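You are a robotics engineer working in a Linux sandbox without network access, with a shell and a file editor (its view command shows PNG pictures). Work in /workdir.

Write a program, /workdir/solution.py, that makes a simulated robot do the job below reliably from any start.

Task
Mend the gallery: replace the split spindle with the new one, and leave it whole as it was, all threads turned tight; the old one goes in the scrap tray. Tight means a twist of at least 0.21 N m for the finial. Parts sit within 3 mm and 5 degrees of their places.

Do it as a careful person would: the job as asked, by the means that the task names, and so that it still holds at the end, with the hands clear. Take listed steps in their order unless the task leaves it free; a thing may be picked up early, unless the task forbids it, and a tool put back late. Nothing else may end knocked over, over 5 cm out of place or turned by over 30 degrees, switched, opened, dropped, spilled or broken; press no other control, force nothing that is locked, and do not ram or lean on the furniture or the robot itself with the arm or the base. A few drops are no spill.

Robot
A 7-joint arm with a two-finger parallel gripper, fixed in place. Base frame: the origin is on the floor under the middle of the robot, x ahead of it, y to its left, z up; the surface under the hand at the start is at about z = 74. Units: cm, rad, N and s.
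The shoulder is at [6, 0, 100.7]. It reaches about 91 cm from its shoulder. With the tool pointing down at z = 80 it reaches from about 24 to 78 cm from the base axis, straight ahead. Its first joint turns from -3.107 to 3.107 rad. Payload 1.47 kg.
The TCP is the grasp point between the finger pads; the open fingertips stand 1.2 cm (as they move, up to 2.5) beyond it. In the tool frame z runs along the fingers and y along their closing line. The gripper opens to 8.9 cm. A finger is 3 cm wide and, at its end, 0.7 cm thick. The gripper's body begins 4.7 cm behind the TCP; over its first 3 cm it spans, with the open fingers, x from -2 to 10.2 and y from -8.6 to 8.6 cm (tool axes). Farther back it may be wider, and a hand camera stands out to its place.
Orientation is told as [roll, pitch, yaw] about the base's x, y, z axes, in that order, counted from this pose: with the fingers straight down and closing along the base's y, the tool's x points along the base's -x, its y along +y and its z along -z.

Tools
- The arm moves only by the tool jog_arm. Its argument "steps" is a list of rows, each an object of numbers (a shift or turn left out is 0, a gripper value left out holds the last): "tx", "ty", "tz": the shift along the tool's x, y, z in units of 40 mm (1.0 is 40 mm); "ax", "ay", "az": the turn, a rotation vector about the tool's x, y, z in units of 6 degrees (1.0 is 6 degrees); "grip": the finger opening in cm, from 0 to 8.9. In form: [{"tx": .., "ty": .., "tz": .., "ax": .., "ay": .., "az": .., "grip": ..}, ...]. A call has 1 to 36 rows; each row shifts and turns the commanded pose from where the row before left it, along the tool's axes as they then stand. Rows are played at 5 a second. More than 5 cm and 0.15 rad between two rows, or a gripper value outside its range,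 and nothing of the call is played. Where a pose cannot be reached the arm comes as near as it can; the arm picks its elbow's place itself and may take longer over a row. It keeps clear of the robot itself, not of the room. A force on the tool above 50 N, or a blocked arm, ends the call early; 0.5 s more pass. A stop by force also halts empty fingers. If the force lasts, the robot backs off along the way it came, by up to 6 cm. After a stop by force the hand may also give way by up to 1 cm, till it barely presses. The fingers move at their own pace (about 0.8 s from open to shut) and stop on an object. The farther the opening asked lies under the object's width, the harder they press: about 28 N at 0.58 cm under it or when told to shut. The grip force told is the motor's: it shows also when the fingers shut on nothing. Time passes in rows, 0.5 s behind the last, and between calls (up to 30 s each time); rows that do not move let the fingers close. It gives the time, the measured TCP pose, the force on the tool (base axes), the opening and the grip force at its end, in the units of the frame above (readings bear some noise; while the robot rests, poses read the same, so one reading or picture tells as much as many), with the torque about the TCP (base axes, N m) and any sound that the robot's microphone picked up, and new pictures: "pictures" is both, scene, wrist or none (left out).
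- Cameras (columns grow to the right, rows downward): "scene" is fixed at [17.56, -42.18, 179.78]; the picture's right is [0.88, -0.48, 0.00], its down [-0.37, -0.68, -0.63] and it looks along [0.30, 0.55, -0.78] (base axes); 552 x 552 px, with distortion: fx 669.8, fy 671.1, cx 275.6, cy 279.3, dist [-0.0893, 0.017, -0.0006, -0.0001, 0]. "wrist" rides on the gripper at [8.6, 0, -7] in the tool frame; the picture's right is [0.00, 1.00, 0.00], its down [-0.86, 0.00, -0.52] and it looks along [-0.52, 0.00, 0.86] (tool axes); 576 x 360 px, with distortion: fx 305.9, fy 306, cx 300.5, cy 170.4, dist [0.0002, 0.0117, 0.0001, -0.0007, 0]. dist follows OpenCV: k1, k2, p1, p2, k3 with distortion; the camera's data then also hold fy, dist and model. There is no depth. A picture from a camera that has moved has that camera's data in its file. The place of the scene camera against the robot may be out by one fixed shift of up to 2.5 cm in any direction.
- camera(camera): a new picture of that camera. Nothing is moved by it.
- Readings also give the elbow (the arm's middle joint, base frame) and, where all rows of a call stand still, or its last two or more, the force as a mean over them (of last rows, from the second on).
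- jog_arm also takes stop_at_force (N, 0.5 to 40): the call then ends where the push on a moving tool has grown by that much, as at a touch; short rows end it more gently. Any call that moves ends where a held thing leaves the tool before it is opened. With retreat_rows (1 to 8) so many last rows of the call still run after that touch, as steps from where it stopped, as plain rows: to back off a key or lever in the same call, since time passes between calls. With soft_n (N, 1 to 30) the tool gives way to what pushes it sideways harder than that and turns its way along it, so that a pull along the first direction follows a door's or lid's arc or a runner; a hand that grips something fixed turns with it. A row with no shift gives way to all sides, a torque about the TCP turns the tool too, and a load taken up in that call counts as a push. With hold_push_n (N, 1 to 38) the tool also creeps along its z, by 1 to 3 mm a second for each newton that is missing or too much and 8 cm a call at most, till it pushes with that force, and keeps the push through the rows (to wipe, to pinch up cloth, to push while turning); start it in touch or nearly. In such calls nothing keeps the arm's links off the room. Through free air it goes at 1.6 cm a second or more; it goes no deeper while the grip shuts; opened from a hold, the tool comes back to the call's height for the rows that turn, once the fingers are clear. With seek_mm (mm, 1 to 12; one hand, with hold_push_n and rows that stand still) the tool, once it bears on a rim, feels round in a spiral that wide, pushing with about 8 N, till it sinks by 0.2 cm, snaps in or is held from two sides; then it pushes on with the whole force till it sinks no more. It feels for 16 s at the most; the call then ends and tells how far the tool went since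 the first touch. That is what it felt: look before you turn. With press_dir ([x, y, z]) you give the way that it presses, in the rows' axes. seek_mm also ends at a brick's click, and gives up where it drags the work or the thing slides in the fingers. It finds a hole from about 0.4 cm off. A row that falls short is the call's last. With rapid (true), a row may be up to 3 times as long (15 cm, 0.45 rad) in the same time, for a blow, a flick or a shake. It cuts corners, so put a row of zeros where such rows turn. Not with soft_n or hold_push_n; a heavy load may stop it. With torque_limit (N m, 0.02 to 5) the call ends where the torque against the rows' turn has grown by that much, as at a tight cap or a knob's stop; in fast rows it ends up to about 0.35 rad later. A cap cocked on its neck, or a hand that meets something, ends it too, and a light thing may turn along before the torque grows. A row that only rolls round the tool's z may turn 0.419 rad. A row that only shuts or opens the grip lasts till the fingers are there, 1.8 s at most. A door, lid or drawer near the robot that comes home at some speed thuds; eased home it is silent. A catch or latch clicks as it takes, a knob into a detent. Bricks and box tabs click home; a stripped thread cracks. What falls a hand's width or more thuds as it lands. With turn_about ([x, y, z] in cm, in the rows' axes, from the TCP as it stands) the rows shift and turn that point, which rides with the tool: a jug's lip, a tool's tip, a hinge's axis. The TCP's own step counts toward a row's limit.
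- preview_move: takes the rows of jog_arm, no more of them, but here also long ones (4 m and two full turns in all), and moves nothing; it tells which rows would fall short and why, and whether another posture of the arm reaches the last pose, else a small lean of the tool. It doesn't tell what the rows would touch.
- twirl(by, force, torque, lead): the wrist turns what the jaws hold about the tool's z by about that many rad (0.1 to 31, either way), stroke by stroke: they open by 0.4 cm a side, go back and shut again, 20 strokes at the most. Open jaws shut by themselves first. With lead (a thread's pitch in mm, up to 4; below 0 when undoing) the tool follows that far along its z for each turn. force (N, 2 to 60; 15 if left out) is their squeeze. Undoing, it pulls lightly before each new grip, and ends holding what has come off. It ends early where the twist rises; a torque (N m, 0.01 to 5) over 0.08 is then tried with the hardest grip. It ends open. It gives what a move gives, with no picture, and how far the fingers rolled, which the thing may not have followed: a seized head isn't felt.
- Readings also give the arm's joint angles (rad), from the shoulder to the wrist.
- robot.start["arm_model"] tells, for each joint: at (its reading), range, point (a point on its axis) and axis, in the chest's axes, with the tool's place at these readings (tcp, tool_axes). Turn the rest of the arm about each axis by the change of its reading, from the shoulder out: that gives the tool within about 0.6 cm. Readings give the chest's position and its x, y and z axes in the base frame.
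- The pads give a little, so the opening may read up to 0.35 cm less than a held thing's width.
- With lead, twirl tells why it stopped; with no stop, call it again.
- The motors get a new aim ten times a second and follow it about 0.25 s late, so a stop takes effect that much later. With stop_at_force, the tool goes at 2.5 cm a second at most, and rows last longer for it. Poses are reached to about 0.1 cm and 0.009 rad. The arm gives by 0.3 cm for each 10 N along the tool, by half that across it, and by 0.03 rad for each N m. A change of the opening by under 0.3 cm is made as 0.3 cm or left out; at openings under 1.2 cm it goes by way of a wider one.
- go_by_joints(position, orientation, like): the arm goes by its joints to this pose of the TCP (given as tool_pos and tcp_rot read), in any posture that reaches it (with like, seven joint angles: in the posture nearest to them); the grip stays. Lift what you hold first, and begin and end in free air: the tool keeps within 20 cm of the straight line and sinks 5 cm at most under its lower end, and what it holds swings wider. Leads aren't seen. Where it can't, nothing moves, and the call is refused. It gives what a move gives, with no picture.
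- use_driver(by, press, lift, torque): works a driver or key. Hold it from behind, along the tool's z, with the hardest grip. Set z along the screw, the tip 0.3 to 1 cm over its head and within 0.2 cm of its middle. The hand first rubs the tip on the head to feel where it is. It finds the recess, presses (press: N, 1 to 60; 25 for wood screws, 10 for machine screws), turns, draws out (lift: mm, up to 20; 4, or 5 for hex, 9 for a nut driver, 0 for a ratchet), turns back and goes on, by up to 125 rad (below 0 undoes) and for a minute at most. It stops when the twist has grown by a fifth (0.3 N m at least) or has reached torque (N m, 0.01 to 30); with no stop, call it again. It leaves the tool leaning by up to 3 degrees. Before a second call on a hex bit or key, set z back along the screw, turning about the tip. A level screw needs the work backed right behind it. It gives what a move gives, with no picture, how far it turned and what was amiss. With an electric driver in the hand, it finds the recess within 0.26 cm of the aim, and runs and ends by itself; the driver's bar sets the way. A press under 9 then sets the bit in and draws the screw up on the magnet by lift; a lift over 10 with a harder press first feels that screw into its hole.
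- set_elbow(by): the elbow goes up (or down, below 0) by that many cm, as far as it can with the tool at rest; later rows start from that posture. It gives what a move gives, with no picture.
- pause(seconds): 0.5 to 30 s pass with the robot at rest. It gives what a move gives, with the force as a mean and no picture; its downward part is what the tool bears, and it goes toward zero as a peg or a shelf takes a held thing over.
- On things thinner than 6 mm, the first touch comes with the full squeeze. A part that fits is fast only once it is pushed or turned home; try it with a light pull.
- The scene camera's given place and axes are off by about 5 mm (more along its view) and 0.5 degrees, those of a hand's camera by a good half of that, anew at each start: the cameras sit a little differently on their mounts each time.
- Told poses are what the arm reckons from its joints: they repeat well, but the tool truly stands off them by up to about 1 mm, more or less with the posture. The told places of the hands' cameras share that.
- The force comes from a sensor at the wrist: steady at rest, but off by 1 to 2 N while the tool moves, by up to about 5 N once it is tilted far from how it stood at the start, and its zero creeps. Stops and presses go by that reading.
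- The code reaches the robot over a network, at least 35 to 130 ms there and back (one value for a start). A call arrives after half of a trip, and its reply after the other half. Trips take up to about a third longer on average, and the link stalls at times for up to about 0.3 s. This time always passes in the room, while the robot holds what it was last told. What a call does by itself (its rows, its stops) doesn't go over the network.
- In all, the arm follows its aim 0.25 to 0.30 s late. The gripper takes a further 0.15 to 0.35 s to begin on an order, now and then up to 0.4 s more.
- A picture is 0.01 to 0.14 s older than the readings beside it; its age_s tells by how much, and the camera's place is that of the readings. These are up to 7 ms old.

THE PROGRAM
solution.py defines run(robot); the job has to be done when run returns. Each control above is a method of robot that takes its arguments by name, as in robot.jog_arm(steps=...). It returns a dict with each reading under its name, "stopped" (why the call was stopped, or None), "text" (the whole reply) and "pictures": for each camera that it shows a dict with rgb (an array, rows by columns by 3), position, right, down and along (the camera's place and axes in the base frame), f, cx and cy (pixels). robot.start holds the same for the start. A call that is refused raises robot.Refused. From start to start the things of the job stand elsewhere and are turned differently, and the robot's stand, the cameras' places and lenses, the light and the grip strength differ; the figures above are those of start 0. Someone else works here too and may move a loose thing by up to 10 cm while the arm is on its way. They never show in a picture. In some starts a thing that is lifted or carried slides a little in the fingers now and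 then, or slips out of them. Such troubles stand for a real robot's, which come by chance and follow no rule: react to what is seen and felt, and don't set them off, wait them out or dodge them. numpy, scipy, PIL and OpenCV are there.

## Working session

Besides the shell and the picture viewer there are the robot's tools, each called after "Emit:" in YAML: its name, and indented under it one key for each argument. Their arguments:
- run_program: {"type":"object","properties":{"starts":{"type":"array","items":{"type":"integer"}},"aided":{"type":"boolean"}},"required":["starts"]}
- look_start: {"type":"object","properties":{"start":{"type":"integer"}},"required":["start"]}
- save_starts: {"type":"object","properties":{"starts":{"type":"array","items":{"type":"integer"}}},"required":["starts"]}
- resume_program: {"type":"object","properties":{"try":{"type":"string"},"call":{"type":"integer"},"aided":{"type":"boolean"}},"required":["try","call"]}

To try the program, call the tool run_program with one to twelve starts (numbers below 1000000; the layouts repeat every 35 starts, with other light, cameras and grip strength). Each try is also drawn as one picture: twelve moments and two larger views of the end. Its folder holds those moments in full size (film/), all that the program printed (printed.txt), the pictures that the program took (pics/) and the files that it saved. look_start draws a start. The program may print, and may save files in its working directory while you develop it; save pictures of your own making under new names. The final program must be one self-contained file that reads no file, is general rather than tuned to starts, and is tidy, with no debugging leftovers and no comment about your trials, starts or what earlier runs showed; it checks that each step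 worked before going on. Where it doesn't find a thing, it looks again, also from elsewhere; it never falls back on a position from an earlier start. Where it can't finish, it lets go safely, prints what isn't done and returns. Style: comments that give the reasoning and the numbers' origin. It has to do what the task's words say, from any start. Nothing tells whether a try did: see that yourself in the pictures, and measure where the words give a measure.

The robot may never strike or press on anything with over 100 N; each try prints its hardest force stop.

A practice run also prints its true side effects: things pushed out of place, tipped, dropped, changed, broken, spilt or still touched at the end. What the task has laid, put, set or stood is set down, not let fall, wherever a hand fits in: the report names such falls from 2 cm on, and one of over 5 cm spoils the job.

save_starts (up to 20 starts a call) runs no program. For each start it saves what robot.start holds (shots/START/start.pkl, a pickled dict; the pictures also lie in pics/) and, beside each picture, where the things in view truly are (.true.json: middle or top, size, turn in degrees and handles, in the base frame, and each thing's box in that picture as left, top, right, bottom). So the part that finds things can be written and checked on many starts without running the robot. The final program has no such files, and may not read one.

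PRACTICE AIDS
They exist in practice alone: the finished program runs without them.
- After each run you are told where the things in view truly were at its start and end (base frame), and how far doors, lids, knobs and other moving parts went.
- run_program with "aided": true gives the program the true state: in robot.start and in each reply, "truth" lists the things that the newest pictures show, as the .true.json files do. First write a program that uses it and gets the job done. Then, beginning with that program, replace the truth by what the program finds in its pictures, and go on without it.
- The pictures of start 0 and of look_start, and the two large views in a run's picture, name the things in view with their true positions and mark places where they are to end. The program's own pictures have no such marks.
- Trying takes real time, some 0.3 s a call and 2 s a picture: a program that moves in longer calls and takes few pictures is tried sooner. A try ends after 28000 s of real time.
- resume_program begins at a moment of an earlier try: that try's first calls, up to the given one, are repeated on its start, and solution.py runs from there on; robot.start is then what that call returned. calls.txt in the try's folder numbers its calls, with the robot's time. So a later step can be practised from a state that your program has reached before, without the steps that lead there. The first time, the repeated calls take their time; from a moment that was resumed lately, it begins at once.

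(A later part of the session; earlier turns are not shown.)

Emit:
resume_program:
  try: "022_start6"
  call: 228
  aided: true

```text
start 6: the program ran to its end; ended at 726 s after 141 calls; force stops 0; side effects: gallery rail is still touched; picture: runs/026_start6/film.png
truly, at the start (base frame, cm): spindle middle [53.0, 46.0, 78.5], turned -90.0 degrees; spindle middle [53.0, 41.0, 78.5], turned -90.0 degrees; spindle middle [53.0, 36.0, 78.5], turned -90.0 degrees; spindle middle [62.6, 56.3, 78.7], turned -75.0 degrees; spindle middle [53.0, 26.0, 78.5], turned -90.0 degrees; top rail middle [53.0, 36.0, 82.0], turned -90.0 degrees; capping middle [53.0, 36.0, 83.2], turned -90.0 degrees; finial middle [53.0, 51.0, 85.7], turned -90.0 degrees; finial middle [53.0, 21.0, 85.7], turned -90.0 degrees; split spindle middle [53.0, 31.0, 78.5], turned -90.0 degrees; scrap tray top [57.0, 6.0, 74.4], turned -90.0 degrees; scrap tray middle [57.0, 6.0, 75.7], turned -90.0 degrees
truly, at the end (base frame, cm): spindle middle [53.0, 36.0, 78.5], turned -90.0 degrees; top rail middle [53.2, 36.5, 88.6], turned -90.0 degrees; capping middle [34.9, 30.0, 74.6], turned -90.0 degrees; finial middle [40.9, 52.9, 75.9], turned -94.0 degrees; finial middle [42.0, 6.9, 75.9], turned -116.0 degrees; split spindle middle [55.4, 6.0, 75.3], turned -90.0 degrees; scrap tray top [57.1, 6.0, 74.4], turned -90.0 degrees; leaflet middle [82.5, 26.0, 87.3], turned -100.0 degrees; scrap tray middle [57.1, 6.0, 75.7], turned -90.0 degrees
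)
    sunk -0.01 ([53.0, 36.1, 82.0], -90.0, 0)
    up True ([52.9, 36.0, 88.0], -90.0, 0)
0.2 0 0 touch 87.81 ([53.2, 36.0, 86.1], -90.0, 0) True stirred [-0.09  0.02 -0.59] [-2.5 -0.3  1. ] [0.06 0.1  0.  ] ([53.1, 36.0, 85.1], -90.0, 0)
    sunk -0.03 ([53.1, 36.0, 82.0], -90.0, 0)
    up True ([53.1, 36.0, 88.0], -90.0, 0)
0.2 1.57 0 touch 87.79 ([53.0, 36.2, 86.1], -90.0, 0) True stirred [ 0.08 -0.13 -0.56] [ 0.  -3.   0.8] [0.09 0.07 0.01] ([53.1, 36.1, 85.1], -90.0, 0)
    sunk -0.02 ([53.0, 36.1, 82.0], -90.0, 0)
    up True ([53.0, 36.1, 88.0], -90.0, 0)
0.2 3.14 0 touch 87.76 ([52.8, 36.0, 86.1], -90.0, 0) True stirred [ 0.12  0.05 -0.54] [2.3 1.  0.7] [ 0.05 -0.03  0.03] ([52.9, 36.0, 85.1], -90.0, 0)
    sunk 0.0 ([52.9, 36.1, 82.0], -90.0, 0)
    up True ([52.9, 36.0, 88.0], -90.0, 0)
0.2 4.7 0 touch 87.76 ([53.1, 35.8, 86.1], -90.0, 0) True stirred [ 0.04  0.1  -0.56] [-0.6  3.4  0.4] [-0.06  0.06  0.01] ([53.0, 35.9, 85.1], -90.0, 0)
    sunk 0.04 ([53.1, 35.9, 82.0], -90.0, 0)
    up True ([53.1, 35.9, 88.0], -90.0, 1)
0.0 0 0.4 touch 87.77 ([53.0, 36.0, 86.1], -90.0, 1) True stirred [ 0.03  0.06 -0.53] [ 1.1 -0.4  0.5] [ 0.08  0.07 -0.11] ([53.0, 36.1, 85.2], -90.0, 0)
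    sunk -0.01 ([53.0, 36.1, 82.0], -90.0, 0)
    up True ([53.0, 36.1, 88.0], -90.0, 0)
0.12 1 -0.4 touch 87.76 ([53.0, 36.1, 86.1], -91.0, 0) True stirred [-0.   -0.02 -0.53] [-1.3 -2.5  0.6] [ 0.09 -0.04  0.05] ([53.0, 36.1, 85.2], -90.0, 0)
    sunk 0.0 ([53.0, 36.1, 82.0], -90.0, 0)
    up True ([53.0, 36.1, 88.0], -90.0, 0)
0.3 2.3 0 touch 87.76 ([52.8, 36.2, 86.2], -90.0, 1) True stirred [ 0.15 -0.14 -0.49] [ 1.5 -2.3  1.3] [ 0.09 -0.02  0.06] ([52.9, 36.1, 85.2], -90.0, 1)
    sunk -0.01 ([52.9, 36.1, 82.0], -90.0, 0)
    up True ([52.9, 36.1, 88.0], -90.0, 0)
0.3 5.5 0.2 touch 87.74 ([53.2, 35.8, 86.1], -90.0, 0) True stirred [-0.1   0.13 -0.5 ] [-1.8  1.8  0.7] [0.09 0.15 0.02] ([53.1, 35.9, 85.2], -90.0, 0)
    sunk 0.0 ([53.1, 35.9, 82.0], -90.0, 0)
    up True ([53.1, 36.0, 88.0], -90.0, 0)
0.0 0 0.8 touch 87.74 ([53.0, 36.0, 86.1], -89.0, 0) True stirred [ 0.01 -0.01 -0.56] [-1.   0.4  0.6] [-0.09  0.09 -0.21] ([53.0, 36.0, 85.1], -90.0, 0)
    sunk 0.0 ([53.0, 35.9, 82.0], -90.0, 0)
    up True ([53.0, 36.0, 88.0], -89.0, 0)
0.4 1.57 0 touch 87.72 ([53.0, 36.5, 86.1], -90.0, 0) True stirred [0.14 0.03 0.  ] [-1.5 -2.3 11.1] [-0.04  0.08 -0.01] ([53.1, 36.4, 85.7], -90.0, 0)
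    sunk 3.7 ([53.1, 36.4, 85.7], -90.0, 0)
    up True ([53.2, 36.5, 88.6], -90.0, 0)
```

```bash
cd /workdir/runs; cat 026_start6/printed.txt | head -20
```

```text
0 0 0 touch 87.81 ([53.0, 36.0, 86.1], -90.0, 0) True stirred [-0.05  0.03 -0.6 ] [ 0.1  0.1 -0.1] [ 0.05  0.03 -0.01] ([52.9, 36.0, 85.1], -90.0, 0)
    sunk -0.01 ([53.0, 36.1, 82.0], -90.0, 0)
    up True ([52.9, 36.0, 88.0], -90.0, 0)
0.2 0 0 touch 87.81 ([53.2, 36.0, 86.1], -90.0, 0) True stirred [-0.09  0.02 -0.59] [-2.5 -0.3  1. ] [0.06 0.1  0.  ] ([53.1, 36.0, 85.1], -90.0, 0)
    sunk -0.03 ([53.1, 36.0, 82.0], -90.0, 0)
    up True ([53.1, 36.0, 88.0], -90.0, 0)
0.2 1.57 0 touch 87.79 ([53.0, 36.2, 86.1], -90.0, 0) True stirred [ 0.08 -0.13 -0.56] [ 0.  -3.   0.8] [0.09 0.07 0.01] ([53.1, 36.1, 85.1], -90.0, 0)
    sunk -0.02 ([53.0, 36.1, 82.0], -90.0, 0)
    up True ([53.0, 36.1, 88.0], -90.0, 0)
0.2 3.14 0 touch 87.76 ([52.8, 36.0, 86.1], -90.0, 0) True stirred [ 0.12  0.05 -0.54] [2.3 1.  0.7] [ 0.05 -0.03  0.03] ([52.9, 36.0, 85.1], -90.0, 0)
    sunk 0.0 ([52.9, 36.1, 82.0], -90.0, 0)
    up True ([52.9, 36.0, 88.0], -90.0, 0)
0.2 4.7 0 touch 87.76 ([53.1, 35.8, 86.1], -90.0, 0) True stirred [ 0.04  0.1  -0.56] [-0.6  3.4  0.4] [-0.06  0.06  0.01] ([53.0, 35.9, 85.1], -90.0, 0)
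    sunk 0.04 ([53.1, 35.9, 82.0], -90.0, 0)
    up True ([53.1, 35.9, 88.0], -90.0, 1)
0.0 0 0.4 touch 87.77 ([53.0, 36.0, 86.1], -90.0, 1) True stirred [ 0.03  0.06 -0.53] [ 1.1 -0.4  0.5] [ 0.08  0.07 -0.11] ([53.0, 36.1, 85.2], -90.0, 0)
    sunk -0.01 ([53.0, 36.1, 82.0], -90.0, 0)
    up True ([53.0, 36.1, 88.0], -90.0, 0)
0.12 1 -0.4 touch 87.76 ([53.0, 36.1, 86.1], -91.0, 0) True stirred [-0.   -0.02 -0.53] [-1.3 -2.5  0.6] [ 0.09 -0.04  0.05] ([53.0, 36.1, 85.2], -90.0, 0)
    sunk 0.0 ([53.0, 36.1, 82.0], -90.0, 0)
```

```bash
cd /workdir/runs; grep -h "SPOT" 022_start*/log.txt | awk '{print}' | sed 's/.*SPOT //' | awk '{n=$1; a=$NF; if (a+0<0.93) print}' | cut -c1-150 | head -30; echo; grep -n "SPOT capping\|picture\|MISHAP" 022_start18/log.txt | sed -n '15,30p' | cut -c1-160
```

```text
scrap tray not seen
spindle block not seen
scrap tray not seen
spindle block not seen
scrap tray not seen
scrap tray not seen
spindle block not seen
scrap tray not seen
spindle block not seen
scrap tray not seen
scrap tray not seen
spindle block not seen
scrap tray not seen
spindle block [66.78 53.16 75.2 ] err [-0.02 -0.04  0.  ] yaw 26.200 (-63.0, 0) agree 0.921
spindle block not seen
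capping [45.41 18.89 74.6 ] err [ 0.11 -4.11  0.  ] yaw 90.800 (-90.0, 0) agree 0.894
scrap tray not seen
spindle block not seen
scrap tray not seen
spindle block not seen
scrap tray not seen
spindle block not seen
scrap tray not seen
spindle block not seen
scrap tray not seen
spindle block not seen
top rail not seen
top rail not seen
top rail not seen
top rail [50.94 42.47 74.6 ] err [-1.86  6.57 -9.3 ] yaw 90.000 (-89.0, 7) agree 0.918

303:  #206 picture v014_put_on_insert__note
322:  #219 picture v015_put_on_take_plank_take_find_look_down_on
324:SPOT capping [39.85 24.96 74.6 ] err [-0.05 -0.04  0.  ] yaw -90.100 (-90.0, 0) agree 1.000
327:  #222 picture v016_put_on_take_plank_take
329:SPOT capping [45.41 18.89 74.6 ] err [ 0.11 -4.11  0.  ] yaw 90.800 (-90.0, 0) agree 0.894
333:  #225 picture v017_put_on_take_plank_take_find_look_down_on
335:SPOT capping [45.3 23.  74.6] err [-0.  0.  0.] yaw 90.000 (-90.0, 0) agree 1.000
338:  #228 picture v018_put_on_take_plank_take_find_look_down_on
340:SPOT capping [45.28 23.02 74.6 ] err [-0.02  0.02  0.  ] yaw 90.000 (-90.0, 0) agree 1.000
343:  #231 picture v019_put_on_take_plank_take
345:SPOT capping [45.27 23.15 74.6 ] err [-0.03  0.15  0.  ] yaw 90.100 (-90.0, 0) agree 1.000
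362:  #243 picture v020_put_on_insert__note
381:  #256 picture v021_screw_on_take_find_look_down_on
386:  #259 picture v022_screw_on_take
405:  #271 picture v023_screw_on_insert__note
490:  #341 picture v024_screw_on_take_find_look_down_on
```

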